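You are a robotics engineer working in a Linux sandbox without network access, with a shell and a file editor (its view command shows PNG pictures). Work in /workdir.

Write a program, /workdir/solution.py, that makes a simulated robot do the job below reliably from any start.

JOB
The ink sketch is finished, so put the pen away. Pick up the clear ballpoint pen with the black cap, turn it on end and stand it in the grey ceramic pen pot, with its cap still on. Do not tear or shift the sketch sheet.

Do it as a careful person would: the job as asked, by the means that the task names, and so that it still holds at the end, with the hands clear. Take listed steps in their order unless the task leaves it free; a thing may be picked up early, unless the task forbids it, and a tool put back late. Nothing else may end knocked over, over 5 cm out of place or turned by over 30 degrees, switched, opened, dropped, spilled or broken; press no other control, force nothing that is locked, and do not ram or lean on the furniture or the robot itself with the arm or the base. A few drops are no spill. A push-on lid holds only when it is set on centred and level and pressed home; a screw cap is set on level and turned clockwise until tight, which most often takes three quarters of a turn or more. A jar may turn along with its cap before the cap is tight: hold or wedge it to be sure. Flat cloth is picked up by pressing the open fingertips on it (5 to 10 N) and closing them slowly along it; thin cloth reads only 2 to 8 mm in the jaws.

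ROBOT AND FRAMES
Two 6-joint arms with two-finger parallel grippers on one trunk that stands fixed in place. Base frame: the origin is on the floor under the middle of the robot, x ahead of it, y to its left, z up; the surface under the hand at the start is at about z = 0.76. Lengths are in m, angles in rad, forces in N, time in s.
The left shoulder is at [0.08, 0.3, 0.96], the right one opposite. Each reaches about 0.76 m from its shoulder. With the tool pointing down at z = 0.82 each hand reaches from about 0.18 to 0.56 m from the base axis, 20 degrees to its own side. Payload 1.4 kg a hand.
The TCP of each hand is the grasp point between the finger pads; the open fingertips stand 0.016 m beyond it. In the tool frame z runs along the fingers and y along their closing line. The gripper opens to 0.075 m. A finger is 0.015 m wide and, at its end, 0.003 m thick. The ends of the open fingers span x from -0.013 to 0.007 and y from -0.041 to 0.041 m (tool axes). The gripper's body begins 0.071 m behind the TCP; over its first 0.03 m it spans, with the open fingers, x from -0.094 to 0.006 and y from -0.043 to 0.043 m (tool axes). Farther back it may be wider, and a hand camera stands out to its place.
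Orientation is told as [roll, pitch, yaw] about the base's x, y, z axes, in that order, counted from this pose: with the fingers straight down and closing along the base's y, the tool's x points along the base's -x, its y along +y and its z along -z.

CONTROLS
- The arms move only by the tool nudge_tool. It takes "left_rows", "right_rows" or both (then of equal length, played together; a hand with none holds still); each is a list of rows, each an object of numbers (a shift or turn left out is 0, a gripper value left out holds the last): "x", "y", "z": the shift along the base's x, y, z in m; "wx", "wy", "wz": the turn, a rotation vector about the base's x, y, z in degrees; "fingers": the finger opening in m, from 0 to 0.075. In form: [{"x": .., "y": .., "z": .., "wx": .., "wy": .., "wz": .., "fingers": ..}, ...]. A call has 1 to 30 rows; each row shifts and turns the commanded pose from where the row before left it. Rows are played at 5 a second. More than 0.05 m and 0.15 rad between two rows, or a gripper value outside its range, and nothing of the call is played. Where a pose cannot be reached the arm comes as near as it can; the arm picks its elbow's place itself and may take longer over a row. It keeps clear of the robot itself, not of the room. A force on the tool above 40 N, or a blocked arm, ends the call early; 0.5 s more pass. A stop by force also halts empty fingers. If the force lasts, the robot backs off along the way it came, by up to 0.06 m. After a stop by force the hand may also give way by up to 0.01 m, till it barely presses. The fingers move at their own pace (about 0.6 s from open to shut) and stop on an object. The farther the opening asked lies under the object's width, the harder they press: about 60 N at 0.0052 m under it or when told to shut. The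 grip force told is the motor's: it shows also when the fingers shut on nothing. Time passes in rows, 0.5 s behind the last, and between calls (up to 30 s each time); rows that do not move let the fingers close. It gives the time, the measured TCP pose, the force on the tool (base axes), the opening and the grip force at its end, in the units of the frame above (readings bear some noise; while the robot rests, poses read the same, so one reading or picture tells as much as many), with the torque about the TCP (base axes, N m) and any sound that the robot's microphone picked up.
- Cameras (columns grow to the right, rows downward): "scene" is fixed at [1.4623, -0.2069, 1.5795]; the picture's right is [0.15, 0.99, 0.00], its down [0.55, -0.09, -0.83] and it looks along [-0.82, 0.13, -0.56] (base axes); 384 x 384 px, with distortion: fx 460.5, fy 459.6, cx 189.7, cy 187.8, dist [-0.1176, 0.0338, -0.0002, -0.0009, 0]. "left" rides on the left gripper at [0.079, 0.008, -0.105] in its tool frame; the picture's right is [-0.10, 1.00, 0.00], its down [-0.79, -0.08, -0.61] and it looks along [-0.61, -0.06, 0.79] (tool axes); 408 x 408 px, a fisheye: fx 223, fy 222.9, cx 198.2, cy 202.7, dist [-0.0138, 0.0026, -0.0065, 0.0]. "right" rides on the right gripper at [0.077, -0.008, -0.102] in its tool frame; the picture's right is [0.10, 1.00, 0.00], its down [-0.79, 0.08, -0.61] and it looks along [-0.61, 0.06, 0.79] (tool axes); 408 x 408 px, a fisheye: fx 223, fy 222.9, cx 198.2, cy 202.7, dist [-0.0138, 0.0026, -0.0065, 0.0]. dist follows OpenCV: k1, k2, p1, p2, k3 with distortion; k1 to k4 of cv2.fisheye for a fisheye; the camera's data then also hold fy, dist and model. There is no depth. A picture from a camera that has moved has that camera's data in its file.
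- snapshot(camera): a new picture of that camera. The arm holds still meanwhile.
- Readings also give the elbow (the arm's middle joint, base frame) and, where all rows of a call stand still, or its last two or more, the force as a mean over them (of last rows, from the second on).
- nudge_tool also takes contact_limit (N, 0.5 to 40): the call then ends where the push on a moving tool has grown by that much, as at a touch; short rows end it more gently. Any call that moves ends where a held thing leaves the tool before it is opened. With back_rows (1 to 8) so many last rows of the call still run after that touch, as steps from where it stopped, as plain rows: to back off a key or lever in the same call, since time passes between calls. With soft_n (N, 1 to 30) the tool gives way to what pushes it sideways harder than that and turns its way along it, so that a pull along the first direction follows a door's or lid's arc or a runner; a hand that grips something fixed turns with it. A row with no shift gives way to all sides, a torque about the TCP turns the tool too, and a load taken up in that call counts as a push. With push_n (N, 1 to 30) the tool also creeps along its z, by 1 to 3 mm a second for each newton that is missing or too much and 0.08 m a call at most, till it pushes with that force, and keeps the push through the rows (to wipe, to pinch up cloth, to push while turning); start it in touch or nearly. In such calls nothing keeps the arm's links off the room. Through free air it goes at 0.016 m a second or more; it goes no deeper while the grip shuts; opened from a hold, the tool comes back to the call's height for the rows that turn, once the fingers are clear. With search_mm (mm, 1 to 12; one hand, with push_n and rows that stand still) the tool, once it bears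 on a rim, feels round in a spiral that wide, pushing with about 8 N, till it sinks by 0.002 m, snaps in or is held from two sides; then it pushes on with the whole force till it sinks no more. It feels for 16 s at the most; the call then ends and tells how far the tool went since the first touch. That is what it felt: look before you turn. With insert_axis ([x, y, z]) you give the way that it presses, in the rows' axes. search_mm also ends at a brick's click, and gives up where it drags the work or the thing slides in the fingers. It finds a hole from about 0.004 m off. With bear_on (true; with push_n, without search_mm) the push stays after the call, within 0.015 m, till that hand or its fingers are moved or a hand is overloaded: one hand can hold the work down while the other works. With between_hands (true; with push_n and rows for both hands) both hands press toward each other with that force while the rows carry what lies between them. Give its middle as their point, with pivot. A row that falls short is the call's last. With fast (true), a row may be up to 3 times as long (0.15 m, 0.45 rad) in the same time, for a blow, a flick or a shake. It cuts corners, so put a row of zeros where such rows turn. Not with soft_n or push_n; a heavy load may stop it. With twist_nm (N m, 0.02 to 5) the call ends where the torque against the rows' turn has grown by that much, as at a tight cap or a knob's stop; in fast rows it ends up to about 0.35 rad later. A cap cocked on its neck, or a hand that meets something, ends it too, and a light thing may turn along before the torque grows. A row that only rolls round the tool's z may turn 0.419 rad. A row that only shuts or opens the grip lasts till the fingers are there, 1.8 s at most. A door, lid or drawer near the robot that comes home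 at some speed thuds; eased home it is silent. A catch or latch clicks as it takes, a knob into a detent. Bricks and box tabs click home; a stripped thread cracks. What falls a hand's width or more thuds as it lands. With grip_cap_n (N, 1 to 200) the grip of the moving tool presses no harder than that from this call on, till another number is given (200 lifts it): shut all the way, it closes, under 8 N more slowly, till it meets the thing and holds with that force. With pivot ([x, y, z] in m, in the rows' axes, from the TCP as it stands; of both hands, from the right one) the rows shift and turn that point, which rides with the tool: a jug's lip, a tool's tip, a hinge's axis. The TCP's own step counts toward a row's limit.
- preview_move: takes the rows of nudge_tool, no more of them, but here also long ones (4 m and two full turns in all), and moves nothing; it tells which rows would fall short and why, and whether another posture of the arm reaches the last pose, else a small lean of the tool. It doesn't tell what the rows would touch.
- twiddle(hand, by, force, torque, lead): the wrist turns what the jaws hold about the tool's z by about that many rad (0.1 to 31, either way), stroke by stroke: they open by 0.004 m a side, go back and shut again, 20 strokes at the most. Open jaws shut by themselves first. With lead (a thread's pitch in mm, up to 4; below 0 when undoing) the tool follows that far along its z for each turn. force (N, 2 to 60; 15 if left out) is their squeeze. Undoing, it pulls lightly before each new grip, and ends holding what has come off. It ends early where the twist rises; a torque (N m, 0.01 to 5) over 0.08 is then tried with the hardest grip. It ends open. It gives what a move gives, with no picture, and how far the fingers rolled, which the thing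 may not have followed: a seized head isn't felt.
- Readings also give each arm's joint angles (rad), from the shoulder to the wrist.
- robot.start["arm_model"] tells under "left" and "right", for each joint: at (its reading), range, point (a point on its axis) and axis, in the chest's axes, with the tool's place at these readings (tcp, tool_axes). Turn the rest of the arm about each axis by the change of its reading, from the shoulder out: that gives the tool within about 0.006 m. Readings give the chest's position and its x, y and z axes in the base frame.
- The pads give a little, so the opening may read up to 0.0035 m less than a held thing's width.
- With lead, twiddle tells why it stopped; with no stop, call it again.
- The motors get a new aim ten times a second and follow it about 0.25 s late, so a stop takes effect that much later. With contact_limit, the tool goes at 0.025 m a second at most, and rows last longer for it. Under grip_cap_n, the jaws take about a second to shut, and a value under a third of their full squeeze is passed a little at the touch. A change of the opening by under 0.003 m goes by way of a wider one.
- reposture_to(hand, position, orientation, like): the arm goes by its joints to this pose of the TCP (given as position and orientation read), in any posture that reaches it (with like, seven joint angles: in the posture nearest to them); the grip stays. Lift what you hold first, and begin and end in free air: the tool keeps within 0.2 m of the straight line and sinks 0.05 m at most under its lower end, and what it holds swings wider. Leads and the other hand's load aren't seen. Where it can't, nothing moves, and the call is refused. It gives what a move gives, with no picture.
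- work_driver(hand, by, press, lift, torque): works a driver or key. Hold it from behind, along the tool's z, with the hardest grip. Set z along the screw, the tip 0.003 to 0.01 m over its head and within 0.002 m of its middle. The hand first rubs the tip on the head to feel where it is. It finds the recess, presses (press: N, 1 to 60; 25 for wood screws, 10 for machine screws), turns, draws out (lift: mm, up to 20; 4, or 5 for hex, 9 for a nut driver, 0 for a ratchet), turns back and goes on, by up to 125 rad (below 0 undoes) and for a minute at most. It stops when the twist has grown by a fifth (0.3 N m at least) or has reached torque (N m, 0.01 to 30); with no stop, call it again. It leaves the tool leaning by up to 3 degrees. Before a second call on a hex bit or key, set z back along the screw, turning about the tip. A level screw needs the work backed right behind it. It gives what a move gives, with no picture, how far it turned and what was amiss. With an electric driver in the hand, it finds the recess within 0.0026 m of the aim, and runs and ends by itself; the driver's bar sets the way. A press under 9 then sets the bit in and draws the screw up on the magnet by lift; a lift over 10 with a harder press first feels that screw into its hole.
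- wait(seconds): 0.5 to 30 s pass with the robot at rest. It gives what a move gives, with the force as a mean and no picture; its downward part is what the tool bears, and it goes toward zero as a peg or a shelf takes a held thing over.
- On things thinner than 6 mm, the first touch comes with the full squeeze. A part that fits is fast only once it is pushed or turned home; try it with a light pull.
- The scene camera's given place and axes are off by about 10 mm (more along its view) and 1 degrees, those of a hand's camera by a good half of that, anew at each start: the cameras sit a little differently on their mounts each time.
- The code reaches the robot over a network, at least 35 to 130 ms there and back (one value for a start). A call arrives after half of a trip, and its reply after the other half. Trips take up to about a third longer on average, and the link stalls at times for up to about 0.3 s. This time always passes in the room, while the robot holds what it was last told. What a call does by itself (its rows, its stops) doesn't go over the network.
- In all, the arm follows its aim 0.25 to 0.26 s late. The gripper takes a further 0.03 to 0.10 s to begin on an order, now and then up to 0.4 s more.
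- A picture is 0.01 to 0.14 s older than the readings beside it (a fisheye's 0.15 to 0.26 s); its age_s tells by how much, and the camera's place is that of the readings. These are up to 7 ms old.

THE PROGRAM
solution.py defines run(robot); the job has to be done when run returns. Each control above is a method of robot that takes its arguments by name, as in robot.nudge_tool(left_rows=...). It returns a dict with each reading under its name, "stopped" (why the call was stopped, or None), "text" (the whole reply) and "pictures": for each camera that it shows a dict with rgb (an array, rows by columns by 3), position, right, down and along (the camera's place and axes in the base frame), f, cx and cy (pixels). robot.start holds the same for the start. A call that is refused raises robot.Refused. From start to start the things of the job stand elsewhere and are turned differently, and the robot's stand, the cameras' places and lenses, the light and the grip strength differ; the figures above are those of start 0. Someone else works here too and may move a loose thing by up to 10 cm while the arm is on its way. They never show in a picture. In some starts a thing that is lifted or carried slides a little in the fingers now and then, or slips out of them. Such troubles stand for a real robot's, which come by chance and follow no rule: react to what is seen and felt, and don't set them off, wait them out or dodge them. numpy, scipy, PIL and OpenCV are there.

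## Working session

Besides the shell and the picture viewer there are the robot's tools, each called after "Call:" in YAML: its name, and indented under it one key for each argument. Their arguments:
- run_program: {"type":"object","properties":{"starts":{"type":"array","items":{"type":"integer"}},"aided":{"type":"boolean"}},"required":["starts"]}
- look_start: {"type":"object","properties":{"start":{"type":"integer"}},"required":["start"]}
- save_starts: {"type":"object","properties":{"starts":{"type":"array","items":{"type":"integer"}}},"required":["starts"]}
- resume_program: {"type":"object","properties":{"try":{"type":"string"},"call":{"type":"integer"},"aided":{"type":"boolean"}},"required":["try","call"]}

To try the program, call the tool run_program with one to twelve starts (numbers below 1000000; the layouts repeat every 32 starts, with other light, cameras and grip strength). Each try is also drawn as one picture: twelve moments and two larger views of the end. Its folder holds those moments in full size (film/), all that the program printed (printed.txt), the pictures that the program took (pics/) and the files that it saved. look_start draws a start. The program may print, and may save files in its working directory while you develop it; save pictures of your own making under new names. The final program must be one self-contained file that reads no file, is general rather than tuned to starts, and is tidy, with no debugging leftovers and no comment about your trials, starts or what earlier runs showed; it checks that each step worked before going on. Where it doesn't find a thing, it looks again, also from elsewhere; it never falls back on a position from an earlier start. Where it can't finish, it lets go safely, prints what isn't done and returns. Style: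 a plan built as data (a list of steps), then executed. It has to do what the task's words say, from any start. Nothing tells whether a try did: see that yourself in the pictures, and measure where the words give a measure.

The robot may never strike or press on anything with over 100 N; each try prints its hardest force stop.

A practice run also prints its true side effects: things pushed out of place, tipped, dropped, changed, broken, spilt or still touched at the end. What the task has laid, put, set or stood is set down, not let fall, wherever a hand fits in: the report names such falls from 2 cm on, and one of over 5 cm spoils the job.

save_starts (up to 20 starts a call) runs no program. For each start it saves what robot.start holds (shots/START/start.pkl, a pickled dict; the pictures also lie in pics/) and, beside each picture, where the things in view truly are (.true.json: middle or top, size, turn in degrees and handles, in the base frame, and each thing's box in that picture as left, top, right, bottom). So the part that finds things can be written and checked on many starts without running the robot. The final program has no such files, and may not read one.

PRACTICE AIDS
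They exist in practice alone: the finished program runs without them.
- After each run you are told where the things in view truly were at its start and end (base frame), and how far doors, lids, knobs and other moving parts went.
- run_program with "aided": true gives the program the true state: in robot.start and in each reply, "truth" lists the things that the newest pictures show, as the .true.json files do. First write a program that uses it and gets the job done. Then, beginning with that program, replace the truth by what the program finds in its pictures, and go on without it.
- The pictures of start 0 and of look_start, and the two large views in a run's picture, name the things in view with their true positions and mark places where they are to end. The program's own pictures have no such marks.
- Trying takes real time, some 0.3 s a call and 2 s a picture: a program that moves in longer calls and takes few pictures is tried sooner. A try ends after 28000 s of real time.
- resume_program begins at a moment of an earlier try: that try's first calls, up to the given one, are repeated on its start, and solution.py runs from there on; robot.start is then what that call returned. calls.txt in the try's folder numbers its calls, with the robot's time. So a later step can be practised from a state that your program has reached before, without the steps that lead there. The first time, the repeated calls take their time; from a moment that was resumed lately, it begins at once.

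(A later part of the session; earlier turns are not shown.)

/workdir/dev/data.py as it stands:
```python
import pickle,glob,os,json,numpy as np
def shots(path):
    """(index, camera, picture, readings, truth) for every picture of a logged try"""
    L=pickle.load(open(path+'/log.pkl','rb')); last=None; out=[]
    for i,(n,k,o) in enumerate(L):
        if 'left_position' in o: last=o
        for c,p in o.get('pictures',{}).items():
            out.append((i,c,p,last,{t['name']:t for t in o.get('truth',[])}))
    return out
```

```bash
cd /workdir; cat src/b_view.py src/c_pen.py src/d_pot.py src/d_qcheck.py src/e_table.py; ls runs | tail -20; ls runs/035*
```

```text
# ---------------------------------------------------------------- pictures

def colour_gains(picture):
    """The gains that undo a camera's colour cast, from a picture that shows much of the table's wood."""
    soft = cv2.GaussianBlur(np.asarray(picture["rgb"], np.float32), (0, 0), 1.5)
    redness = np.log((soft[..., 0] + 1) / (soft[..., 2] + 1))
    wood = (redness > 0.35) & (soft[..., 0] > 60)
    cast = np.clip(np.percentile(redness[wood], 80) - WOOD_REDNESS, -0.35, 0.25) if wood.mean() > 0.05 else 0.0
    return np.exp([-cast / 2, 0, cast / 2])


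class View:
    """One picture, with what is needed to look up points of the base frame in it."""

    def __init__(self, picture, gains):
        rgb = cv2.GaussianBlur(np.asarray(picture["rgb"] * gains, np.float32), (0, 0), 0.5)
        self.place = np.array(picture["position"], float)
        self.axes = np.array([picture["right"], picture["down"], picture["along"]], float)
        self.focal = np.array([picture["f"], picture.get("fy", picture["f"])])
        self.centre = np.array([picture["cx"], picture["cy"]])
        self.dist = np.array(picture.get("dist", np.zeros(4)), float)
        self.fisheye = picture.get("model") == "fisheye"
        self.light = np.log(rgb.max(axis=2) + 8)
        soft = cv2.GaussianBlur(rgb, (0, 0), 0.7)
        self.warmth = (soft[..., 0] - soft[..., 2]) / (soft[..., 0] + soft[..., 2] + 16)
        self.wood = np.clip((self.warmth - 0.2) / 0.08, 0, 1)
        wood_light = np.median(self.light[self.wood == 1]) if (self.wood == 1).any() else np.log(150)
        self.blue = np.log(rgb[..., 2] + 8)
        self.paper = np.clip((self.blue - wood_light + 0.25) / 0.15, 0, 1)
        self.surface = cv2.morphologyEx(np.maximum(self.wood, self.paper).astype(np.float32),
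                                        cv2.MORPH_CLOSE, np.ones((3, 3), np.uint8))
        self.clear = np.ones(rgb.shape[:2], np.float32)
        if self.fisheye:
            rows, columns = np.indices(self.clear.shape)
            radius = np.hypot(columns - self.centre[0], rows - self.centre[1])
            self.clear[radius > 1.02 * self.focal[0]] = 0

    def project(self, points):
        q = (np.asarray(points) - self.place) @ self.axes.T
        side = np.hypot(q[..., 0], q[..., 1]) + 1e-9
        angle = np.arctan2(side, q[..., 2])
        if self.fisheye:
            t, terms = np.minimum(angle, 1.4), self.dist[3::-1]
        else:
            t, terms = np.tan(np.minimum(angle, 0.9)), self.dist[1::-1]
        radius = t * np.polyval(np.append(terms, 1.0), t * t)
        return self.centre + self.focal * q[..., :2] * (radius / side)[..., None]

    @staticmethod
    def read(layer, pixels):
        """A layer's values at (column, row) places; NaN outside the picture."""
        pixels = np.asarray(pixels)
        return ndimage.map_coordinates(layer, [pixels[..., 1], pixels[..., 0]], order=1, cval=np.nan)

    def sample(self, layer, points):
        """A layer's values at points of the base frame; NaN where they are out of sight."""
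        pixels = self.project(points)
        return np.where(self.read(self.clear, pixels) > 0.5, self.read(layer, pixels), np.nan)

    def hide_gripper(self, tcp, axes, opening):
        """Mark the pixels that show the camera's own gripper."""
        gap = opening / 2
        finger = np.array([[0.002, gap, 0.018], [0.002, gap + 0.003, 0.018], [-0.013, gap, 0.012],
                           [0.007, gap + 0.024, -0.052], [0.007, gap + 0.024, -0.064],
                           [0.007, gap, -0.064], [-0.07, gap, -0.071], [-0.07, gap + 0.03, -0.071]])
        palm = np.array([[0.007, y, z] for y in (-0.07, -0.03, 0, 0.03, 0.07) for z in (-0.062, -0.14)])
        body = np.zeros(self.clear.shape, np.uint8)
        for part in (finger, finger * [1, -1, 1], palm):
            pixels = self.project(tcp + part @ axes.T).round().astype(np.int32)
            cv2.fillConvexPoly(body, cv2.convexHull(pixels), 1)
        self.clear[cv2.dilate(body, np.ones((3, 3), np.uint8)) > 0] = 0


class Mount:
    """Where a hand's camera really sits, learned from the fingertips in its pictures."""

    SHIFTS = np.stack(grid(*[np.arange(-0.014, 0.0141, 0.001)] * 2, np.arange(-0.016, 0.0161, 0.002)), -1)
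    SIGHT = np.array([[0, 1, 0], [0.85, 0, 0.53], [-0.53, 0, 0.85]])    # across and along the view
    PICTURES = 6

    def __init__(self):
        self.votes = np.zeros(len(self.SHIFTS))
        self.count = 0

    def learn(self, view, tcp, axes, opening):
        if self.count >= self.PICTURES or opening < 0.025:
            return
        gap = opening / 2
        share = np.linspace(0.05, 1, 6)[:, None]
        outer = (1 - share) * [0.002, gap + 0.002, 0.017] + share * [0.006, gap + 0.007, -0.012]
        inner = (1 - share) * [0.000, gap, 0.016] + share * [-0.026, gap, -0.004]
        outline = np.vstack([outer, inner, np.tile([0.002, gap + 0.001, 0.0175], (2, 1))])
        outward = np.repeat([[0, 0.0009, 0], [0, -0.0009, 0], [0.001, 0, 0.001]], [6, 6, 2], axis=0)
        outline, outward = (np.vstack([p, p * [1, -1, 1]]) for p in (outline, outward))
        points = outline - (self.SHIFTS @ self.SIGHT)[:, None]
        outside, inside = (view.read(view.light, view.project(tcp + (points + side * outward) @ axes.T))
                           for side in (1, -1))
        self.votes += np.clip(np.nan_to_num(outside - inside), -0.3, 1.0).mean(axis=1)
        self.count += 1

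    @property
    def shift(self):
        """From the camera's given place to its real one, in tool axes."""
        weight = np.clip(self.votes - 0.9 * self.votes.max(), 0, None)
        return weight @ self.SHIFTS @ self.SIGHT / (weight.sum() + 1e-9)


def table_points(step):
    """A square grid over the part of the table that the hands can reach."""
    x, y = np.meshgrid(np.arange(0.08, 0.92, step), np.arange(-0.68, 0.68, step), indexing="ij")
    return np.stack([x, y, np.full_like(x, TABLE_Z)], -1)


def seen_mean(values, least, otherwise=0.0):
    """The mean along the last axis, where at least that share of the values was in sight."""
    seen = np.isfinite(values)
    mean = np.where(seen, values, 0).sum(-1) / np.maximum(seen.sum(-1), 1)
    return np.where(seen.mean(-1) >= least, mean, otherwise)


# ---------------------------------------------------------------- finding the pen

def valley(view, layer, points, sideways):
    """How much lower a layer is at the points than on the lower of their two sides."""
    return np.fmin(view.sample(layer, points + sideways), view.sample(layer, points - sideways)) \
        - view.sample(layer, points)


def barrel_shows(view, points, across, pixel, contrast=1.0):
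    """0 to 1: does a clear barrel with its line of ink run through each point?"""
    ink = valley(view, view.light, points, (0.002 + 1.3 * pixel) * across)
    grey = valley(view, view.warmth, points, (0.004 + 1.3 * pixel) * across)
    on_paper = valley(view, view.blue, points, (0.003 + 1.3 * pixel) * across) * view.sample(view.paper, points)
    shows = np.maximum(np.maximum(ink, 0) / 0.25 + np.maximum(grey, 0) / 0.15, on_paper / 0.1)
    return np.clip(shows / contrast, 0, 1)


def pen_score(view, middles, headings, contrast=1.0):
    """0 to 1: is there a black cap at each middle, with a clear, inked barrel running on from it?"""
    along = level(headings)[:, None]
    across = level(headings + np.pi / 2)[:, None]
    middles = middles[:, None]
    pixel = np.linalg.norm(middles - view.place, axis=-1, keepdims=True) / view.focal[0]

    cap = middles + np.linspace(-0.014, 0.014, 5)[:, None] * along
    core = np.fmin(*(view.sample(view.light, cap + side * 0.002 * across) for side in (-1, 1)))
    flank = np.fmin(*(view.sample(view.light, cap + side * (0.008 + pixel) * across) for side in (-1, 1)))
    narrow = seen_mean(np.clip((flank - core) / (0.5 * contrast), 0, 1), 0.5)
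    beyond = view.sample(view.light, middles + np.array([-0.034, -0.030, 0.029, 0.033])[:, None] * along)
    short = seen_mean(np.clip((beyond - seen_mean(core, 0.1)[:, None]) / 0.5, 0, 1), 0.5)

    barrel = middles + np.linspace(0.042, 0.124, 18)[:, None] * along
    return narrow * (0.4 + 0.6 * short) * seen_mean(barrel_shows(view, barrel, across, pixel, contrast), 0.6)


def lies_on_table(view, middle, heading):
    """0 to 1: is there wood or paper on both sides of such a pen?"""
    line = middle + np.linspace(-0.025, 0.14, 20)[:, None] * level(heading)
    sides = [view.sample(view.surface, line + side * 0.016 * level(heading + np.pi / 2)) for side in (-1, 1)]
    return float(np.clip((min(seen_mean(side, 0.25, 0.7) for side in sides) - 0.3) / 0.45, 0, 1))


def dark_spots(view, count):
    """The places on the table that look most like something small and black."""
    step = 0.002
    points = table_points(step) + (PEN_AXIS_Z - TABLE_Z) * UP
    offset = points - view.place
    light = view.sample(view.light, points)
    seen = np.isfinite(light) & (np.hypot(offset[..., 0], offset[..., 1]) < -2.2 * offset[..., 2])
    light = np.where(seen, light, 0).astype(np.float32)
    closed = cv2.morphologyEx(light, cv2.MORPH_CLOSE, cv2.getStructuringElement(cv2.MORPH_ELLIPSE, (13, 13)))
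    dark = ndimage.gaussian_filter(np.clip(closed - light, 0, 1.2) * seen, 0.005 / step)
    surface = ndimage.uniform_filter(np.where(seen, view.sample(view.surface, points), 0.5), 21)
    dark *= np.clip((surface - 0.3) / 0.35, 0, 1)
    peaks = (dark == ndimage.maximum_filter(dark, 7)) & (dark > 0.15)
    return points[peaks][np.argsort(-dark[peaks])[:count]]


def best_pen_near(view, middle, headings, forward, sideways, contrast=1.0):
    heading, a, b = grid(headings, forward, sideways)
    middles = middle + a[:, None] * level(heading) + b[:, None] * level(heading + np.pi / 2)
    scores = pen_score(view, middles, heading, contrast)
    best = np.argmax(scores)
    return middles[best], heading[best], scores[best]


def cap_middle(view, middle, heading):
    """Slide a cap's length along the pen to where it covers the dark stretch best."""
    along, across = level(heading), level(heading + np.pi / 2)
    stations = np.arange(-0.050, 0.0501, 0.001)
    strip = middle + stations[:, None, None] * along + np.linspace(-0.002, 0.002, 5)[:, None] * across
    light = seen_mean(view.sample(view.light, strip), 0.5, np.nan)
    if np.isfinite(light).sum() < 40:
        return middle
    black, bright = np.nanpercentile(light, [20, 85])
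    dark = np.nan_to_num(np.clip(2 - 4 * (light - black) / (bright - black + 0.01), -1, 1))
    cover = np.convolve(dark, np.hanning(round(CAP * 1000) + 18) ** 0.3, "same")
    return middle + stations[np.argmax(cover)] * along


def polish_pen(view, middle, heading):
    """The pen's exact place, from a rough one."""
    middle, heading, _ = best_pen_near(view, middle, heading + np.radians(np.arange(-3, 3.1, 0.75)),
                                       [-0.006, 0, 0.006], np.arange(-0.004, 0.0041, 0.001), 2.0)
    middle, heading, _ = best_pen_near(view, cap_middle(view, middle, heading),
                                       heading + np.radians(np.arange(-1.5, 1.6, 0.25)),
                                       [0], np.arange(-0.002, 0.0021, 0.0005), 4.0)
    score = float(pen_score(view, middle[None], np.array([heading]))[0])
    return Pen(middle + CAP / 2 * level(heading), wrap(heading), score)


def pen_by_cap(view, near):
    """The pen within a few centimetres of a given one, as placed by its cap."""
    middle, heading, _ = best_pen_near(
        view, near.mouth - CAP / 2 * level(near.heading), near.heading + np.radians(np.arange(-9, 9.1, 1.5)),
        np.arange(-0.036, 0.037, 0.009), np.arange(-0.03, 0.031, 0.002))
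    return polish_pen(view, middle, heading)


def pen_by_tip(view, near):
    """The pen within a few centimetres of a given one, as placed by its barrel and where that ends."""
    heading, sideways = grid(near.heading + np.radians(np.arange(-9, 9.1, 0.75)), np.arange(-0.025, 0.0251, 0.001))
    along, across = level(heading)[:, None], level(heading + np.pi / 2)[:, None]
    stations = np.arange(-0.02, BARREL + 0.05, 0.002)
    mouths = near.mouth + BARREL / 2 * (level(near.heading) - along) + sideways[:, None, None] * across
    points = mouths + stations[:, None] * along
    pixel = np.linalg.norm(points - view.place, axis=-1, keepdims=True) / view.focal[0]
    in_sight = np.minimum(*(view.sample(view.clear, points + side * 0.006 * across) for side in (-1, 1)))
    best = np.argmax(np.nansum(barrel_shows(view, points, across, pixel, 4.0) * in_sight, axis=-1))
    shows = barrel_shows(view, points[best], across[best], pixel[best])
    end = np.clip(stations[np.argmax(np.nancumsum(shows - 0.35))], BARREL - 0.035, BARREL + 0.035)
    line = seen_mean(shows[np.abs(stations - end + 0.04) < 0.04], 0.6)
    beyond = seen_mean(shows[np.abs(stations - end - 0.008) < 0.008], 0.5, 1.0)
    return Pen(mouths[best, 0] + (end - BARREL) * along[best, 0], wrap(heading[best]), float(line ** 2 * (1 - beyond)))


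def find_pen(view, near=None):
    """The pen where it lies on the table, or None. A place where it is expected is tried first."""
    found = []
    if near is not None:
        to_camera = view.place - near.mouth
        cap_foreshortened = to_camera @ level(near.heading) > 1.15 * to_camera[2]
        pen = pen_by_tip(view, near) if cap_foreshortened else pen_by_cap(view, near)
        if pen.score > 0.7:
            return pen
        found.append(pen._replace(score=pen.score + 0.2))
    for spot in dark_spots(view, 12):
        middle, heading, score = best_pen_near(view, spot, np.radians(np.arange(0, 360, 1.5)),
                                               [-0.008, 0, 0.008], [-0.003, 0, 0.003])
        if score > 0.2:
            pen = polish_pen(view, middle, heading)
            found.append(pen._replace(score=pen.score * lies_on_table(view, middle, heading)))
    pen = max(found, key=lambda p: p.score, default=None)
    return pen if pen and pen.score > 0.55 else None


# ---------------------------------------------------------------- finding the pot

def pot_frame(view, rim, axis):
    """Unit vectors in the plane of the opening: away from the camera, and across."""
    across = unit(np.cross(axis, rim - view.place))
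    return np.cross(across, axis), across


def pot_outline(view, rim, axis, grow=0.0):
    """Points round the pot's silhouette, for one rim or a column of them."""
    away, across = pot_frame(view, rim, axis)
    lean = np.arcsin(np.minimum(POT_RADIUS / np.abs(((rim - view.place) * away).sum(-1)), 0.6))[..., None]
    arc, side = np.linspace(-1, 1, 15), np.linspace(0.1, 0.85, 8)
    edge = np.pi / 2 + lean
    angle = np.concatenate([arc * edge, edge + 0 * side, -edge + 0 * side,
                            np.pi + arc[2:-2] * (np.pi - edge)], -1)[..., None]
    depth = np.concatenate([0 * arc - grow, side * POT_HEIGHT, side * POT_HEIGHT,
                            0 * arc[2:-2] + POT_HEIGHT - 0.002 + grow])[:, None]
    radial = np.cos(angle) * away[..., None, :] + np.sin(angle) * across[..., None, :]
    return rim[..., None, :] + (POT_RADIUS + grow) * radial - depth * axis


def pot_ring(view, rim, axis, radius):
    """Points round the opening, beginning on the far side."""
    away, across = pot_frame(view, rim, axis)
    angle = np.radians(np.arange(0, 360, 15))[:, None]
    return rim[..., None, :] + radius * (np.cos(angle) * away[..., None, :] + np.sin(angle) * across[..., None, :])


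def pot_score(view, rim, axis, slack):
    """0 to 1: is there a grey cylinder of the pot's size under each rim, standing on the table?"""
    inside, outside = (pot_outline(view, rim, axis, side * slack) for side in (-1, 1))
    warmth = view.sample(view.warmth, inside)
    warmer = (view.sample(view.warmth, outside) - warmth) / 0.1
    differs = np.abs(view.sample(view.light, outside) - view.sample(view.light, inside)) / 0.4
    edge = np.clip(np.maximum(warmer, np.minimum(differs, 0.7)), 0, 1) * np.clip((0.22 - warmth) / 0.12, 0, 1)
    mouth = pot_ring(view, rim, axis, 0.016)[..., ::3, :]
    body = np.concatenate([mouth - depth * axis for depth in (0, 0.025, 0.05, 0.07)], -2)
    grey = seen_mean(np.clip((0.2 - view.sample(view.warmth, body)) / 0.1, 0, 1), 0.2)
    dark = seen_mean(np.clip((np.log(190) - view.sample(view.light, mouth)) / 0.3, 0, 1), 0.3)
    footing = seen_mean(view.sample(view.surface, outside[..., -11:, :]), 0.3, 0.8)
    return seen_mean(edge, 0.3) * grey * dark * (0.4 + 0.6 * footing)


def lip_score(view, rim, axis, slack):
    """0 to 1: is there a lip that is brighter than the opening it runs round?"""
    lip, within = (view.sample(view.light, pot_ring(view, rim, axis, POT_RADIUS - inset))
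                   for inset in (POT_WALL / 2, POT_WALL + slack))
    return seen_mean(np.clip((lip - within) / 0.2, 0, 1), 0.2, 0.5)


def fit_pot(view, rim, doubt):
    """Pull the pot's outline and the inner edge of its lip onto the edges in the picture."""
    def shape(values, grow=0.0):
        centre, axis = rim + values[:3], unit(np.append(values[3:], 1.0))
        return view.project(np.vstack([pot_outline(view, centre, axis, grow),
                                       pot_ring(view, centre, axis, POT_RADIUS - POT_WALL - grow)]))

    values = np.zeros(5)
    scale = view.focal[0] / np.linalg.norm(rim - view.place)
    for reach in np.minimum([0.012, 0.007, 0.004, 0.003], doubt):
        pixels = shape(values)
        tangent = unit(np.gradient(pixels, axis=0))
        normal = unit(shape(values, 0.002) - pixels)
        ring = slice(len(pixels) - 24, None)
        across = tangent[ring] @ [[0, 1], [-1, 0]]
        normal[ring] = across * -np.sign((across * normal[ring]).sum(-1, keepdims=True))
        offsets = np.linspace(-1, 1, 25) * max(reach * scale, 2.0)
        probes = pixels[:, None] + offsets[:, None] * normal[:, None]
        inner, outer = probes - normal[:, None], probes + normal[:, None]
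        brighter = view.read(view.light, outer) - view.read(view.light, inner)
        strength = 3 * (view.read(view.warmth, outer) - view.read(view.warmth, inner)) + 0.4 * np.abs(brighter)
        strength[ring] = brighter[ring] * (reach < 0.005)
        strength = np.nan_to_num(strength * view.read(view.clear, inner) * view.read(view.clear, outer))
        best = strength.argmax(axis=1)
        weight = np.clip(strength.max(axis=1) / 0.3, 0, 1) * np.isfinite(view.read(view.light, pixels))
        edges = probes[np.arange(len(best)), best]

        def misfit(v):
            return np.concatenate([weight * ((shape(v) - edges) * normal).sum(-1), v / [0.1, 0.1, 0.015, 0.06, 0.06]])

        values = least_squares(misfit, values, loss="cauchy", x_scale=[0.01, 0.01, 0.01, 0.1, 0.1]).x
    return rim + values[:3], unit(np.append(values[3:], 1.0))


def find_pot(view, near=None):
    """The pot, anywhere on the table or within a few centimetres of a given rim, or None."""
    if near is None:
        step = 0.007
        rims = table_points(step).reshape(-1, 3) + POT_HEIGHT * UP
        rims = rims[view.sample(view.warmth, rims) < 0.2]
    else:
        step = 0.005
        rims = near + np.stack(grid(*[np.arange(-0.03, 0.031, step)] * 2, [-0.01, 0, 0.01]), -1)
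    scores = pot_score(view, rims, UP, step)
    starts = [] if near is None else [near]
    while len(starts) < 4 and len(scores) and scores.max() > 0.35:
        starts.append(rims[np.argmax(scores)])
        scores[np.linalg.norm(rims - starts[-1], axis=1) < 0.06] = 0
    found = []
    for start in starts:
        rim, axis = fit_pot(view, start, 0.005 if start is near else 0.012)
        slack = 0.001 + 2 * np.linalg.norm(rim - view.place) / view.focal[0]
        if abs(rim[2] - TABLE_Z - POT_HEIGHT) < 0.05:
            score = pot_score(view, rim, axis, slack)
            if near is None:
                score *= min(0.4 + 0.8 * lip_score(view, rim, axis, slack), 1)
            found.append(Pot(rim, axis, float(score)))
    pot = max(found, key=lambda p: p.score, default=None)
    return pot if pot and pot.score > 0.55 else None


# ---------------------------------------------------------------- the pen and the pot together

def ink_line(view, starts, ends, shares):
    """Points along lines, and how strongly a thin dark line shows at each."""
    points = starts[..., None, :] + shares[:, None] * (ends - starts)[..., None, :]
    sideways = unit(np.cross((ends - starts)[..., None, :], points - view.place))
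    pixel = np.linalg.norm(points - view.place, axis=-1, keepdims=True) / view.focal[0]
    return points, valley(view, view.light, points, (0.002 + 1.3 * pixel) * sideways)


def pen_enters(view, pot, pinch, tip):
    """Does the held pen show inside the pot's opening, and not in front of its near wall?"""
    across = unit(np.cross(tip - pinch, tip - view.place))
    at_pinch, at_tip = grid(np.arange(-0.002, 0.0021, 0.001), np.arange(-0.012, 0.0121, 0.0005))
    points, ink = ink_line(view, pinch + at_pinch[:, None] * across, tip + at_tip[:, None] * across,
                           np.arange(0.15, 1.0, 0.007))
    best = np.argmax(seen_mean(np.clip(ink, 0, 0.6), 0.3))
    rays, ink = points[best] - view.place, ink[best]
    drop = np.minimum(rays @ pot.axis, -1e-6)
    on_rim = view.place + rays * ((pot.rim - view.place) @ pot.axis / drop)[:, None] - pot.rim
    radius, far = np.linalg.norm(on_rim, axis=-1), on_rim @ (pot.rim - view.place) > 0
    opening = far & (radius < POT_RADIUS - POT_WALL)
    near_wall = ~far & (radius > POT_RADIUS + POT_WALL)
    inside, before = (np.median(np.nan_to_num(ink[part])) if part.any() else 0.0 for part in (opening, near_wall))
    print(f"  enters: inside {inside:.2f} ({opening.sum()}) before {before:.2f} ({near_wall.sum()}) off {at_tip[best]:.4f}")  # DEBUG
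    return inside > 0.12 and before < 0.4 * inside


def standing_score(view, pot):
    """0 to 1: does a pen with a black cap lean out of the pot, from its floor over its rim?"""
    toward, foot, askew = grid(np.radians(np.arange(0, 360, 3)), [0.027, 0.02, 0.01, 0.0], [-0.3, 0, 0.3])
    tips = pot.rim - POT_DEPTH * pot.axis - foot[:, None] * level(toward + askew)
    along = unit(pot.rim + 0.027 * level(toward) - tips)
    points = tips[:, None] + (BARREL + np.array([0.005, 0.012, 0.019, 0.026, 0.033]))[:, None] * along[:, None]
    sideways = unit(np.cross(along[:, None], points - view.place))
    pixel = np.linalg.norm(points - view.place, axis=-1, keepdims=True) / view.focal[0]
    core = np.fmin(*(view.sample(view.light, points + side * 0.002 * sideways) for side in (-1, 1)))
    flank = np.fmin(*(view.sample(view.light, points + side * (0.009 + pixel) * sideways) for side in (-1, 1)))
    cap = seen_mean(np.clip((flank - core) / 0.6, 0, 1), 0.7)
    band = (tips + (BARREL + CAP + 0.016) * along)[:, None] + np.linspace(-0.016, 0.016, 9)[:, None] * sideways[:, -1:]
    short = np.clip((view.sample(view.light, band).min(-1) - seen_mean(core, 0.1)) / 0.5, 0, 1)
    return np.nan_to_num(cap * short).max()


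# ---------------------------------------------------------------- free room on the table

def chart(views, points, pen):
    """For a grid of table points: how near one camera came, and what is blocked, under something bulky, paper."""
    nearest = np.full(points.shape[:2], np.inf)
    wood, flat = np.zeros((2,) + nearest.shape, bool)
    for view in views:
        surface = view.sample(view.surface, points)
        distance = np.linalg.norm(points - view.place, axis=-1)
        better = np.isfinite(surface) & (distance < np.minimum(nearest, 0.6))
        nearest[better] = distance[better]
        flat[better] = surface[better] > 0.5
        wood[better] = view.sample(view.wood, points[better]) > 0.5
    seen = np.isfinite(nearest)
    paper = ndimage.binary_opening(ndimage.binary_closing(flat & ~wood), np.ones((7, 7)))
    free = flat & (wood | ndimage.binary_dilation(paper, iterations=2))
    if pen is not None:
        offset = points - pen.mouth
        along, across = offset @ level(pen.heading), offset @ level(pen.heading + np.pi / 2)
        free |= (np.abs(across) < 0.04) & (along > -CAP - 0.03) & (along < BARREL + 0.03)
    free = ~ndimage.binary_opening(~free, np.ones((2, 2)))
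    regions, _ = ndimage.label(ndimage.binary_opening(free, np.ones((7, 7))))
    top = np.zeros(free.shape, np.uint8)
    if regions.any():
        largest = regions == np.argmax(np.bincount(regions.ravel())[1:]) + 1
        cv2.fillConvexPoly(top, cv2.convexHull(np.argwhere(largest)[:, ::-1].astype(np.int32)), 1)
    things = ndimage.binary_erosion(top, iterations=4) & seen & ~free
    border = paper & ndimage.binary_dilation(ndimage.binary_opening(wood, np.ones((5, 5))), iterations=6)
    return nearest, seen & (~free | (top == 0) | border), ndimage.binary_opening(things, np.ones((4, 4))), paper


class TableMap:
    """How far each place is from the table's edge, from things, and from the sheet's border with its holders."""

    STEP = 0.004

    def __init__(self, views_by_hand, pen, snags, earlier):
        self.snags = snags              # for each side, the poses where its hand was held back
        points = table_points(self.STEP)
        self.origin = points[0, 0]
        distance, *masks = map(np.array, zip(*(chart(views, points, pen) for views in views_by_hand)))
        trusted = distance < 1.3 * distance.min(axis=0)
        blocked, bulky, paper = ((mask & trusted).any(axis=0) for mask in masks)
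        self.bulky = bulky | earlier.bulky if earlier else bulky
        self.clearance = self.distance_from(blocked | self.bulky | ~trusted.any(axis=0))
        self.headroom = self.distance_from(self.bulky)
        self.off_paper = self.distance_from(paper)

    def distance_from(self, taken):
        """A function that tells how far points lie from the taken cells."""
        layer = ndimage.distance_transform_edt(~taken) * self.STEP if taken.any() else np.ones(taken.shape)

        def distance(points):
            cells = np.moveaxis((points - self.origin)[..., :2] / self.STEP, -1, 0)
            return ndimage.map_coordinates(layer, cells, order=0, mode="nearest")

        return distance


034_start751728
034_start754961
034_start758194
034_start761427
034_start764660
034_start767893
034_start771126
034_start774359
035_start24
035_start25
035_start26
035_start27
035_start28
035_start29
035_start30
035_start31
035_start880005
035_start890012
035_start900020
035_start910009
runs/035_start24:
calls.txt
film
film.png
pics
printed.txt
solution.py

runs/035_start25:
calls.txt
film
film.png
pics
printed.txt
solution.py

runs/035_start26:
calls.txt
film
film.png
pics
printed.txt
solution.py

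runs/035_start27:
calls.txt
film
film.png
pics
printed.txt
solution.py

runs/035_start28:
calls.txt
film
film.png
pics
printed.txt
solution.py

runs/035_start29:
calls.txt
film
film.png
pics
printed.txt
solution.py

runs/035_start30:
calls.txt
film
film.png
pics
printed.txt
solution.py

runs/035_start31:
calls.txt
film
film.png
pics
printed.txt
solution.py

runs/035_start880005:
calls.txt
film
film.png
pics
printed.txt
solution.py

runs/035_start890012:
calls.txt
film
film.png
pics
printed.txt
solution.py

runs/035_start900020:
calls.txt
film
film.png
pics
printed.txt
solution.py

runs/035_start910009:
calls.txt
film
film.png
pics
printed.txt
solution.py
```

```bash
cd /workdir; cat dev/build.sh dev/calls.py dev/raw.py dev/show.py dev/sub.py dev/marg.py; cat dev/faults.py dev/mkfault.py
```

```text
#!/bin/bash
# build.sh dev|final
cd /workdir
if [ "$1" = final ]; then cat src/*.py | grep -v '# DEBUG$' > solution.py; else cat src/*.py dev/rec.py > solution.py; fi
python -c "import ast;ast.parse(open('/workdir/solution.py').read())" && wc -l solution.py
import sys,pickle,numpy as np
sys.path.insert(0,'/workdir/dev')
from vis import *
L=pickle.load(open(f'/workdir/runs/{sys.argv[1]}/log.pkl','rb')); a,b=(int(sys.argv[2]),int(sys.argv[3])) if len(sys.argv)>2 else (0,999)
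cmd={h:np.array(L[0][2][h+'_position']) for h in('left','right')}
for i,(n,k,o) in enumerate(L):
    if n=='nudge_tool':
        h='left' if 'left_rows' in k else 'right'; R=k[h+'_rows']
        cmd[h]=cmd[h]+np.array([[r.get(c,0) for c in 'xyz'] for r in R]).sum(0)
        t,A,w=rd(o,h); yaw=azimuth(A[:,1])-np.pi/2; pit=np.arctan2(A[:,2]@level(yaw),-A[2,2])
        if a<=i<=b: print(i,h[0],len(R),'t%.0f'%o['time'],'p',(t+PINCH*A[:,2]).round(4),'y%.0f p%.0f'%(np.degrees(wrap(yaw)),np.degrees(pit)),'err',((t-cmd[h])*1e3).round(1),'w',w,'F',o[h+'_force'],o['stopped'] or '', 'm%.3f'%reach_margin(h,Pose(t+PINCH*A[:,2],yaw,pit)), *[x for x in o['text'].split('\n') if 'short' in x or 'reach' in x or 'sound' in x or 'hear' in x])
        if o['stopped']: cmd[h]=t
    elif a<=i<=b and n!='start':
        T={t['name']:t for t in o.get('truth',[])}
        print(i,n,k,*[(T[x]['centre']) for x in('ballpoint pen','pen cap','pen pot') if x in T])
"""views from the pics folder of a try without a log"""
from vis import *
def raw_views(run,ref='027_start776168'):
    o=pickle.load(open(f'/workdir/runs/{ref}/log.pkl','rb'))[0][2]; rel={}
    for c in('left','right'):
        t,A,w=rd(o,c); p=o['pictures'][c]; C=np.array([p['right'],p['down'],p['along']]).T
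        rel[c]=(C.T@A,C.T@(t-p['position']))
    out={}; mounts={}
    for f in sorted(glob.glob(f'/workdir/runs/{run}/pics/*.json')):
        i,c=os.path.basename(f)[:-5].split('_'); i=int(i)
        if i==0 or c=='scene': continue
        p=json.load(open(f)); p['rgb']=np.array(Image.open(f[:-4]+'png').convert('RGB'))
        C=np.array([p['right'],p['down'],p['along']]).T; A=C@rel[c][0]; t=C@rel[c][1]+p['position']
        out[i]=(c,p,t,A)
    return out
"""show.py run idx... : pictures with pot fit / pen fit"""
from vis import *
def views(run):
    mounts={}; out={}
    for i,c,p,o,T in shots('/workdir/runs/'+run):
        if not i: mounts['g'+c]=colour_gains(p)
        if i: out[i]=(mk(c,p,o,mounts),c,o,T)
    return out
if __name__=='__main__':
    ims=[]; mode=sys.argv[1]; V=None
    for a in sys.argv[2:]:
        if 'start' in a: V=views(a); run=a; continue
        v,c,o,T=V[int(a)]; pen=pot=None
        if mode=='pot': pot=find_pot(v,np.array(T['pen pot']['centre'])+.045*UP) if 'pen pot' in T else find_pot(v); t=pot_err(pot,T)
        elif mode=='pen': pen=find_pen(v); t=pen_err(pen,T)
        else: t=''
        ims.append(draw(v,pen,pot,k=2,txt=f'{run} {a} {t}'))
    ims=[cv2.resize(i,(544,544),interpolation=cv2.INTER_AREA) if len(ims)<=6 else cv2.resize(i,(420,420),interpolation=cv2.INTER_AREA) for i in ims]
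    sheet(ims,3 if len(ims)<=6 else 4)
def sub(p,*pairs):
    p='/workdir/src/'+p; s=open(p).read()
    for a,b in pairs:
        assert s.count(a)==1,(p,a,s.count(a)); s=s.replace(a,b)
    open(p,'w').write(s)
def between(p,a,b,new):
    p='/workdir/src/'+p; s=open(p).read(); i=s.index(a); j=s.index(b,i); open(p,'w').write(s[:i]+new+s[j:])
import sys,glob,re
for f in sorted(glob.glob(f'/workdir/runs/{sys.argv[1]}*/notes.txt')):
    t=open(f).read(); g=lambda p:[float(x) for x in re.findall(p,t)]
    print(f.split('/')[-2][9:],'pen',min(g(r' s ([\d.]+) off')),'n',len(g(r' s ([\d.]+) off')),'pot',min(g(r'pot seen .*\), ([\d.]+)\)')),'in',g(r'inside (-?[\d.]+)'),g(r'before (-?[\d.]+)'),'floor',re.findall(r'floor (\[.*\])',t),'stand',re.findall(r'standing \(([\d.]+), np.float64\(([\d.]+)',t),'setbacks',t.count('setback'))


# ---- dev only: fault injection
def inject(robot):
    name=None
    for t in robot.start.get('truth',[]):
        if t['name']=='pen pot':
            for (x,y),n in FAULTS.items():
                if abs(x-t['centre'][0])+abs(y-t['centre'][1])<0.003: name=n
    print('FAULT',name)
    if not name: return
    G=globals(); S=dict(n=0,done=False)
    if name.startswith('flat'):
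        G['CARRYING_GRIPS']=[g for g in CARRYING_GRIPS if g.tip_side and g.lean<-0.3 and g.to_tip<0.08]; name=name[4:]
    kind,*arg=name.split(':'); arg=[float(a) for a in arg]
    def drop(hand):
        robot.nudge_tool(**{hand.side+'_rows':[{'fingers':0.03}]*3}); hand.note(robot.nudge_tool(**{hand.side+'_rows':[{'fingers':0.0}]*4}))
        S['done']=True; print('dropped at',hand.pose.point.round(3))
    if kind=='drop':      # drop:k:share  k-th travel with the pen
        old=Hand.travel
        def travel(hand,goal):
            if hand.grip and not S['done']:
                S['n']+=1
                if S['n']==arg[0]:
                    P=waypoints(hand.aim,route(hand.side,hand.aim,hand.unwound(goal),hand.grip,hand.random),0.03)
                    hand.follow(P[1:max(2,int(len(P)*arg[1]))]); drop(hand); raise Setback('held thing left')
            old(hand,goal)
        Hand.travel=travel
    if kind=='droppot':   # at the k-th look at the pot
        old=Job.see_pot
        def see_pot(job,hand,anywhere=False):
            S['n']+=1
            if S['n']==arg[0]: drop(hand)
            return old(job,hand,anywhere)
        Job.see_pot=see_pot
    if kind in('pen','pot'):
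        old=Job.survey
        def survey(job):
            old(job)
            if not S['done']:
                S['done']=True; d=np.array([arg[0],arg[1],0])
                if kind=='pen': job.pen=Pen(job.pen.mouth+d,wrap(job.pen.heading+np.radians(arg[2])),1.0)
                else: job.pot=job.pot._replace(rim=job.pot.rim+d)
        Job.survey=survey
    if kind=='views': G['USUAL_VIEWPOINTS']=99
    if kind=='giveup': G['ROUNDS']=2; G['pen_enters']=lambda *a:False
    if kind=='nopot':
        old=Job.stand
        def stand(job,hand):
            G['find_pot']=lambda *a,**k:None; old(job,hand)
        Job.stand=stand; G['ROUNDS']=2
    if kind=='slide':     # slide:k:mm:deg  the k-th pick really holds otherwise
        old=Job.pick
        def pick(job,hand,grip):
            S['n']+=1
            if S['n']!=arg[0]: return old(job,hand,grip)
            old(job,hand,grip._replace(to_tip=grip.to_tip+arg[1]/1000,lean=grip.lean+np.radians(arg[2]))); hand.grip=grip
        Job.pick=pick
    if kind=='turn':      # turn:deg:paper  lay the pen tip toward the robot, then only flat grips
        old=Job.stand
        def stand(job,hand):
            if S['done']: return old(job,hand)
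            S['done']=True
            places,scores=resting_places(job.table,job.pot,job.pen.mouth)
            on=job.table.off_paper(places.mouth+0.1*level(places.heading))==0
            scores=scores+grip_merit(hand.side,hand.grip,places,job.table,job.pot)-20*np.abs(wrap(places.heading-np.radians(arg[0])))+6*arg[1]*on
            place=best_place(places,scores)[1]; print('turned to',place); job.lay(hand,place)
            G['CARRYING_GRIPS']=[g for g in CARRYING_GRIPS if g.tip_side and g.lean<-0.3 and g.to_tip<0.08]
            raise Setback('injected')
        Job.stand=stand
    if kind=='nogain': G['colour_gains']=lambda p:np.ones(3)
    if kind=='leftonly':
        oldm=reach_merit; G['reach_merit']=lambda side,*p: oldm(side,*p)-(np.inf if side=='right' else 0)
    if kind=='last':
        def lay(job,hand,place): raise Setback('injected')
        Job.lay=lay; G['ROUNDS']=1
import sys,glob,pickle,subprocess,json
F={}
for a in sys.argv[1:]:
    s,n=a.split('='); s=int(s)%32
    fs=[f for f in glob.glob('/workdir/runs/*/log.pkl') if f.split('/')[-2][:3] in ('012','015','016','017','022','023','027') and int(f.split('start')[1].split('/')[0])%32==s]
    L=pickle.load(open(sorted(fs)[-1],'rb'))
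    c=[t for t in L[0][2]['truth'] if t['name']=='pen pot'][0]['centre']; F[(c[0],c[1])]=n
subprocess.run(['/workdir/dev/build.sh','dev'])
s=open('/workdir/solution.py').read().replace('    try: _run(r)','    inject(r)\n    try: _run(r)')
open('/workdir/solution.py','w').write(s+open('/workdir/dev/faults.py').read()+f'FAULTS={F}\n'); print(F)
```

```bash
cd /workdir; cat runs/035_start31/printed.txt; head -150 runs/035_start31/calls.txt | cut -c1-200; ls runs/035_start31/pics | grep png | tr '\n' ' '
```

```text
pick: left hand
lay: left hand
pick: right hand
stand: right hand
setback: the right hand did not finish its move (out of reach)
setback: no way to take the pen to the pot was found
setback: no way to take the pen to the pot was found
setback: no way to take the pen to the pot was found
setback: no way to take the pen to the pot was found
setback: no way to take the pen to the pot was found
setback: no way to take the pen to the pot was found
setback: no way to take the pen to the pot was found
setback: no way to take the pen to the pot was found
pick: left hand
setback: the pen is not where it was seen
park: left hand
park: right hand
park: left hand
park: right hand
park: left hand
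park: right hand
not done: the pen does not stand in the pot
1 2.6 s nudge_tool
2 5.6 s nudge_tool
3 5.7 s snapshot
4 10.8 s nudge_tool
5 10.9 s snapshot
6 16.0 s nudge_tool
7 18.8 s nudge_tool
8 18.9 s snapshot
9 23.7 s nudge_tool
10 23.8 s snapshot
11 31.5 s nudge_tool
12 35.0 s nudge_tool
13 35.2 s snapshot
14 36.4 s nudge_tool
15 37.5 s nudge_tool
16 39.7 s nudge_tool
17 39.8 s snapshot
18 41.1 s nudge_tool
19 42.1 s nudge_tool
20 44.3 s nudge_tool
21 44.4 s snapshot
22 45.7 s nudge_tool
23 46.7 s nudge_tool
24 47.7 s nudge_tool
25 48.8 s nudge_tool
26 49.8 s nudge_tool
27 50.8 s nudge_tool
28 51.8 s nudge_tool
29 52.8 s nudge_tool
30 53.8 s nudge_tool
31 54.8 s nudge_tool
32 56.0 s nudge_tool
33 57.0 s nudge_tool
34 58.1 s nudge_tool
35 59.1 s nudge_tool
36 59.2 s snapshot
37 60.9 s nudge_tool
38 61.9 s nudge_tool
39 64.1 s nudge_tool
40 65.1 s nudge_tool
41 66.1 s nudge_tool
42 67.2 s nudge_tool
43 68.2 s nudge_tool
44 68.3 s snapshot
45 71.1 s nudge_tool
46 73.1 s nudge_tool
47 77.0 s nudge_tool
48 77.1 s snapshot
49 78.1 s nudge_tool
50 80.3 s nudge_tool
51 81.4 s nudge_tool
52 82.4 s nudge_tool
53 83.4 s nudge_tool
54 84.4 s nudge_tool
55 85.4 s nudge_tool
56 86.5 s nudge_tool
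57 87.5 s nudge_tool
58 88.5 s nudge_tool
59 89.5 s nudge_tool
60 90.5 s nudge_tool
61 91.5 s nudge_tool
62 92.5 s nudge_tool
63 93.5 s nudge_tool
64 94.6 s nudge_tool
65 96.0 s nudge_tool
66 98.4 s nudge_tool
67 98.5 s snapshot
68 103.4 s nudge_tool
69 109.2 s nudge_tool
70 112.7 s nudge_tool
71 112.8 s snapshot
72 114.4 s nudge_tool
73 115.4 s nudge_tool
74 117.6 s nudge_tool
75 117.7 s snapshot
76 119.0 s nudge_tool
77 120.0 s nudge_tool
78 122.2 s nudge_tool
79 122.3 s snapshot
80 124.6 s nudge_tool
81 125.6 s nudge_tool
82 126.6 s nudge_tool
83 127.7 s nudge_tool
84 128.7 s nudge_tool
85 129.7 s nudge_tool
86 130.7 s nudge_tool
87 131.7 s nudge_tool
88 132.7 s nudge_tool
89 133.8 s nudge_tool
90 134.8 s nudge_tool
91 135.8 s nudge_tool
92 136.8 s nudge_tool
93 136.9 s snapshot
94 138.4 s nudge_tool
95 139.4 s nudge_tool
96 141.6 s nudge_tool
97 142.7 s nudge_tool
98 143.7 s nudge_tool
99 144.7 s nudge_tool
100 144.8 s snapshot
101 147.6 s nudge_tool
102 149.6 s nudge_tool
103 156.6 s nudge_tool
104 157.8 s nudge_tool
105 157.9 s snapshot
106 159.5 s nudge_tool
107 161.7 s nudge_tool
108 161.8 s snapshot
109 163.4 s nudge_tool
110 164.8 s nudge_tool
111 167.1 s nudge_tool
112 168.1 s nudge_tool
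113 169.1 s nudge_tool
114 170.1 s nudge_tool
115 171.1 s nudge_tool
116 172.1 s nudge_tool
117 173.2 s nudge_tool
118 174.2 s nudge_tool
119 175.2 s nudge_tool
120 176.2 s nudge_tool
121 177.2 s nudge_tool
122 178.2 s nudge_tool
123 179.2 s nudge_tool
124 180.3 s nudge_tool
125 181.3 s nudge_tool
126 182.3 s nudge_tool
127 183.3 s nudge_tool
128 183.4 s snapshot
129 185.9 s nudge_tool
130 186.9 s nudge_tool
131 187.9 s nudge_tool
132 188.9 s nudge_tool
133 189.9 s nudge_tool
134 190.9 s nudge_tool
135 191.9 s nudge_tool
136 192.9 s nudge_tool
137 194.0 s nudge_tool
138 195.0 s nudge_tool
139 196.0 s nudge_tool
140 197.0 s nudge_tool
141 198.0 s nudge_tool
142 199.1 s nudge_tool
143 200.1 s nudge_tool
144 201.1 s nudge_tool
145 202.1 s nudge_tool
146 203.1 s nudge_tool
147 204.1 s nudge_tool
148 205.1 s nudge_tool
149 206.2 s nudge_tool
150 207.6 s nudge_tool
000_left.png 000_right.png 000_scene.png 004_right.png 007_right.png 011_left.png 014_left.png 018_left.png 023_left.png 028_left.png 045_left.png 055_left.png 060_left.png 083_left.png 089_right.png 094_right.png 099_right.png 115_right.png 123_right.png 129_right.png 132_right.png 154_right.png 187_right.png 189_right.png 193_left.png 195_left.png 198_left.png 200_left.png 202_left.png 205_left.png 207_right.png 209_right.png 212_right.png 214_scene.png 216_right.png 218_right.png 222_left.png 224_left.png 226_left.png 229_left.png 231_left.png 233_left.png 235_right.png 238_right.png 240_right.png 242_scene.png 244_right.png 246_right.png 250_left.png 252_left.png 254_left.png 256_left.png 258_left.png 261_left.png 263_right.png 265_right.png 267_right.png 270_scene.png 272_right.png 274_right.png 277_left.png 280_left.png 282_left.png 284_left.png 286_left.png 288_left.png 291_right.png 293_right.png 295_right.png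 297_scene.png 299_right.png 301_right.png 304_left.png 306_left.png 309_left.png 311_left.png 313_left.png 315_left.png 317_right.png 319_right.png 322_right.png 324_scene.png 326_right.png 328_right.png 331_left.png 333_left.png 336_left.png 338_left.png 340_left.png 342_left.png 344_right.png 346_right.png 349_right.png 351_scene.png 353_right.png 355_right.png 358_left.png 360_left.png 362_left.png 365_left.png 367_left.png 369_left.png 371_right.png 373_right.png 375_right.png 377_scene.png 379_right.png 381_right.png 384_left.png 386_left.png 388_left.png 390_left.png 393_left.png 395_left.png 397_right.png 399_right.png 401_right.png 403_scene.png 405_right.png 407_right.png 410_left.png 412_left.png 414_left.png 416_left.png 419_left.png 421_left.png 423_right.png 425_right.png 427_right.png 429_scene.png 433_left.png 
```

View /workdir/runs/035_start31/film.png

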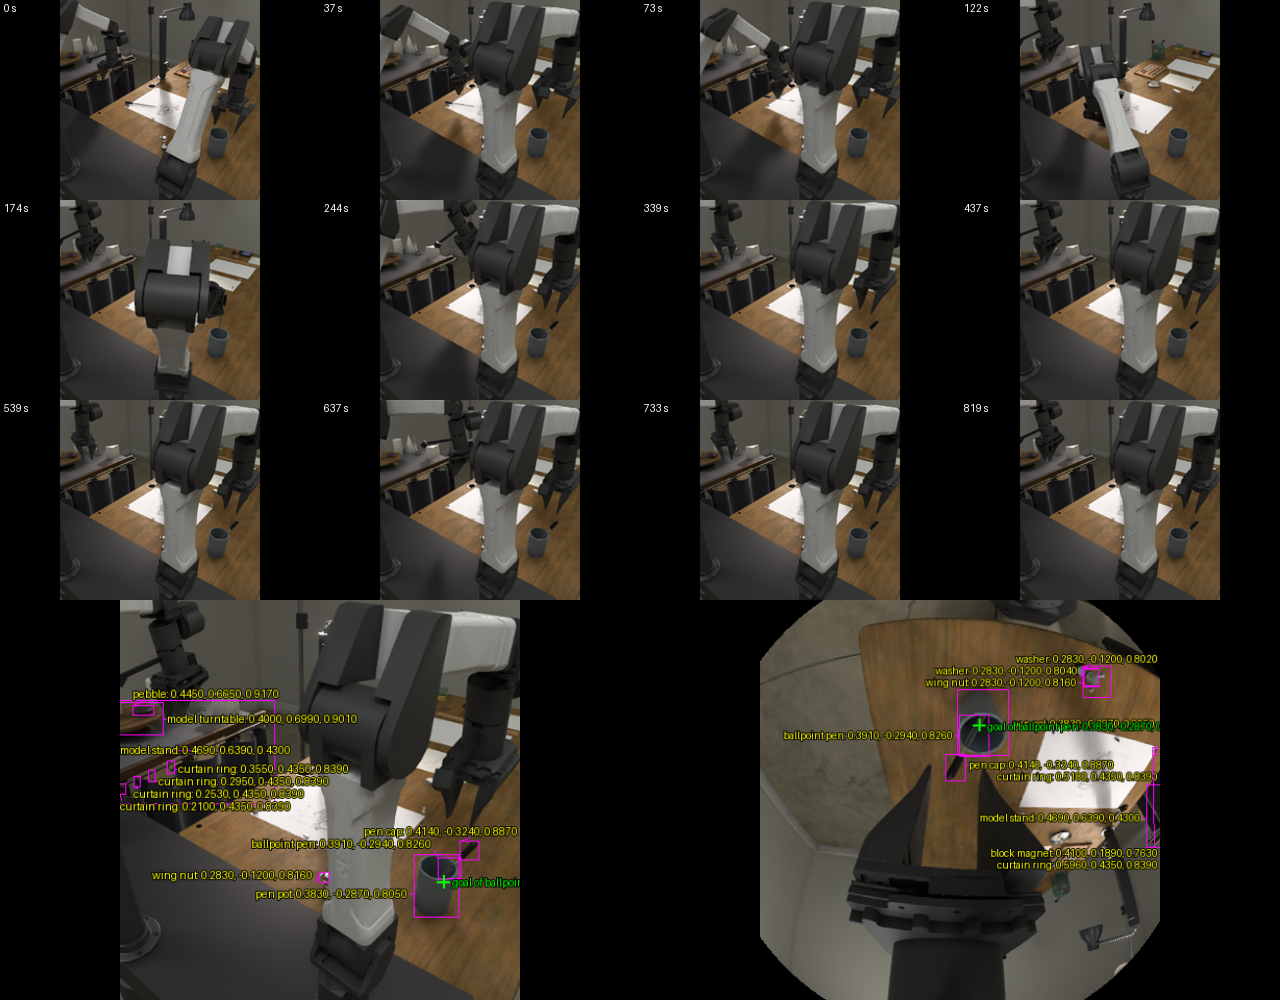

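```bash
cd /workdir; dev/build.sh dev; cat dev/rec.py; cat dev/vis.py
```

```text
1250 solution.py


# ---- dev only
import pickle
class Rec:
    def __init__(s,r): s.r=r; s.log=[('start',{},r.start)]; s.start=r.start; s.Refused=r.Refused
    def __getattr__(s,n):
        f=getattr(s.r,n)
        def g(**k):
            o=f(**k); s.log.append((n,k,o)); return o
        return g
_run=run
_print=print
def run(robot):
    r=Rec(robot); notes=[]
    def note(*a):
        t=' '.join(map(str,a)); notes.append(f'[{len(r.log)-1}] {t}')
        if not t.startswith(' ') and not t.endswith(' hand'): _print(t)
    globals()['print']=note
    try: _run(r)
    finally:
        pickle.dump(r.log,open('log.pkl','wb')); open('notes.txt','w').write('\n'.join(notes)+'\n')
import sys,os,pickle,json,time,glob
sys.path.insert(0,'/workdir/dev')
import numpy as np, cv2
from PIL import Image
from data import shots
src=''.join(open(f).read() for f in sorted(glob.glob('/workdir/src/*.py')))
exec(compile(src,'src','exec'))
np.set_printoptions(precision=4,suppress=True,linewidth=200)
def rd(o,h): return np.array(o[h+'_position']),Rotation.from_euler('xyz',o[h+'_orientation']).as_matrix()@np.diag([-1.,1,-1]),o[h+'_gripper_width']
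def mk(c,pic,o,mounts=None):
    g=colour_gains(pic) if mounts is None or c=='scene' else mounts.setdefault('g'+c,colour_gains(pic))
    v=View(pic,g if not os.environ.get('NOG') else np.ones(3))
    if c!='scene':
        m=Mount() if mounts is None else mounts.setdefault(c,Mount())
        t,A,w=rd(o,c); m.learn(v,t,A,w); v.shift=m.shift
        v.place=v.place+A@m.shift; v.hide_gripper(t,A,w)
    v.rgb=pic['rgb']; return v
def starts():
    for s in sorted(map(int,os.listdir('/workdir/shots'))):
        d=pickle.load(open(f'/workdir/shots/{s}/start.pkl','rb')); T={}
        for c in ('scene','left','right'):
            for t in json.load(open(f'/workdir/shots/{s}/pics/000_{c}.true.json'))['things']: T[t['name']]=t
        for c,p in d['pictures'].items(): yield s,c,p,d,T
def pen_err(p,T):
    if p is None: return None
    if 'pen cap' not in T or 'ballpoint pen' not in T: return '?',round(p.score,2)
    a,b=np.array(T['ballpoint pen']['centre']),np.array(T['pen cap']['centre']); h=azimuth(a-b); e=p.mouth-(b+0.019*level(h))
    return 'al %.0f lat %.0f ang %.1f s %.2f'%(e@level(h)*1e3,e@level(h+np.pi/2)*1e3,np.degrees(wrap(p.heading-h)),p.score)
def pot_err(p,T):
    if p is None: return None
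    if 'pen pot' not in T: return '?',p.rim,round(p.score,2)
    return '%s ax %s s %.2f'%(((p.rim-T['pen pot']['centre']-0.045*UP)*1e3).round(),np.degrees(p.axis[:2]).round(),p.score)
def draw(v,pen=None,pot=None,k=2,txt=''):
    im=cv2.resize(np.ascontiguousarray(v.rgb),None,fx=k,fy=k,interpolation=cv2.INTER_CUBIC)
    def dots(P,c):
        for q in v.project(P): cv2.circle(im,tuple(int(x) for x in (q+.5)*k),1,c,-1)
    if pen: dots(pen.mouth+np.array([-CAP,0,.03,.06,.09,BARREL])[:,None]*level(pen.heading),(255,0,0))
    if pot: dots(pot_outline(v,pot.rim,pot.axis),(255,0,0)); dots(pot_ring(v,pot.rim,pot.axis,POT_RADIUS-POT_WALL),(0,255,0))
    cv2.putText(im,txt,(3,12),0,.45,(255,255,0))
    return cv2.resize(im,(408*k,408*k))
def sheet(ims,cols,out='/workdir/dev/h.png'):
    while len(ims)%cols: ims.append(0*ims[0])
    Image.fromarray(np.vstack([np.hstack(ims[i:i+cols]) for i in range(0,len(ims),cols)])).save(out)
```

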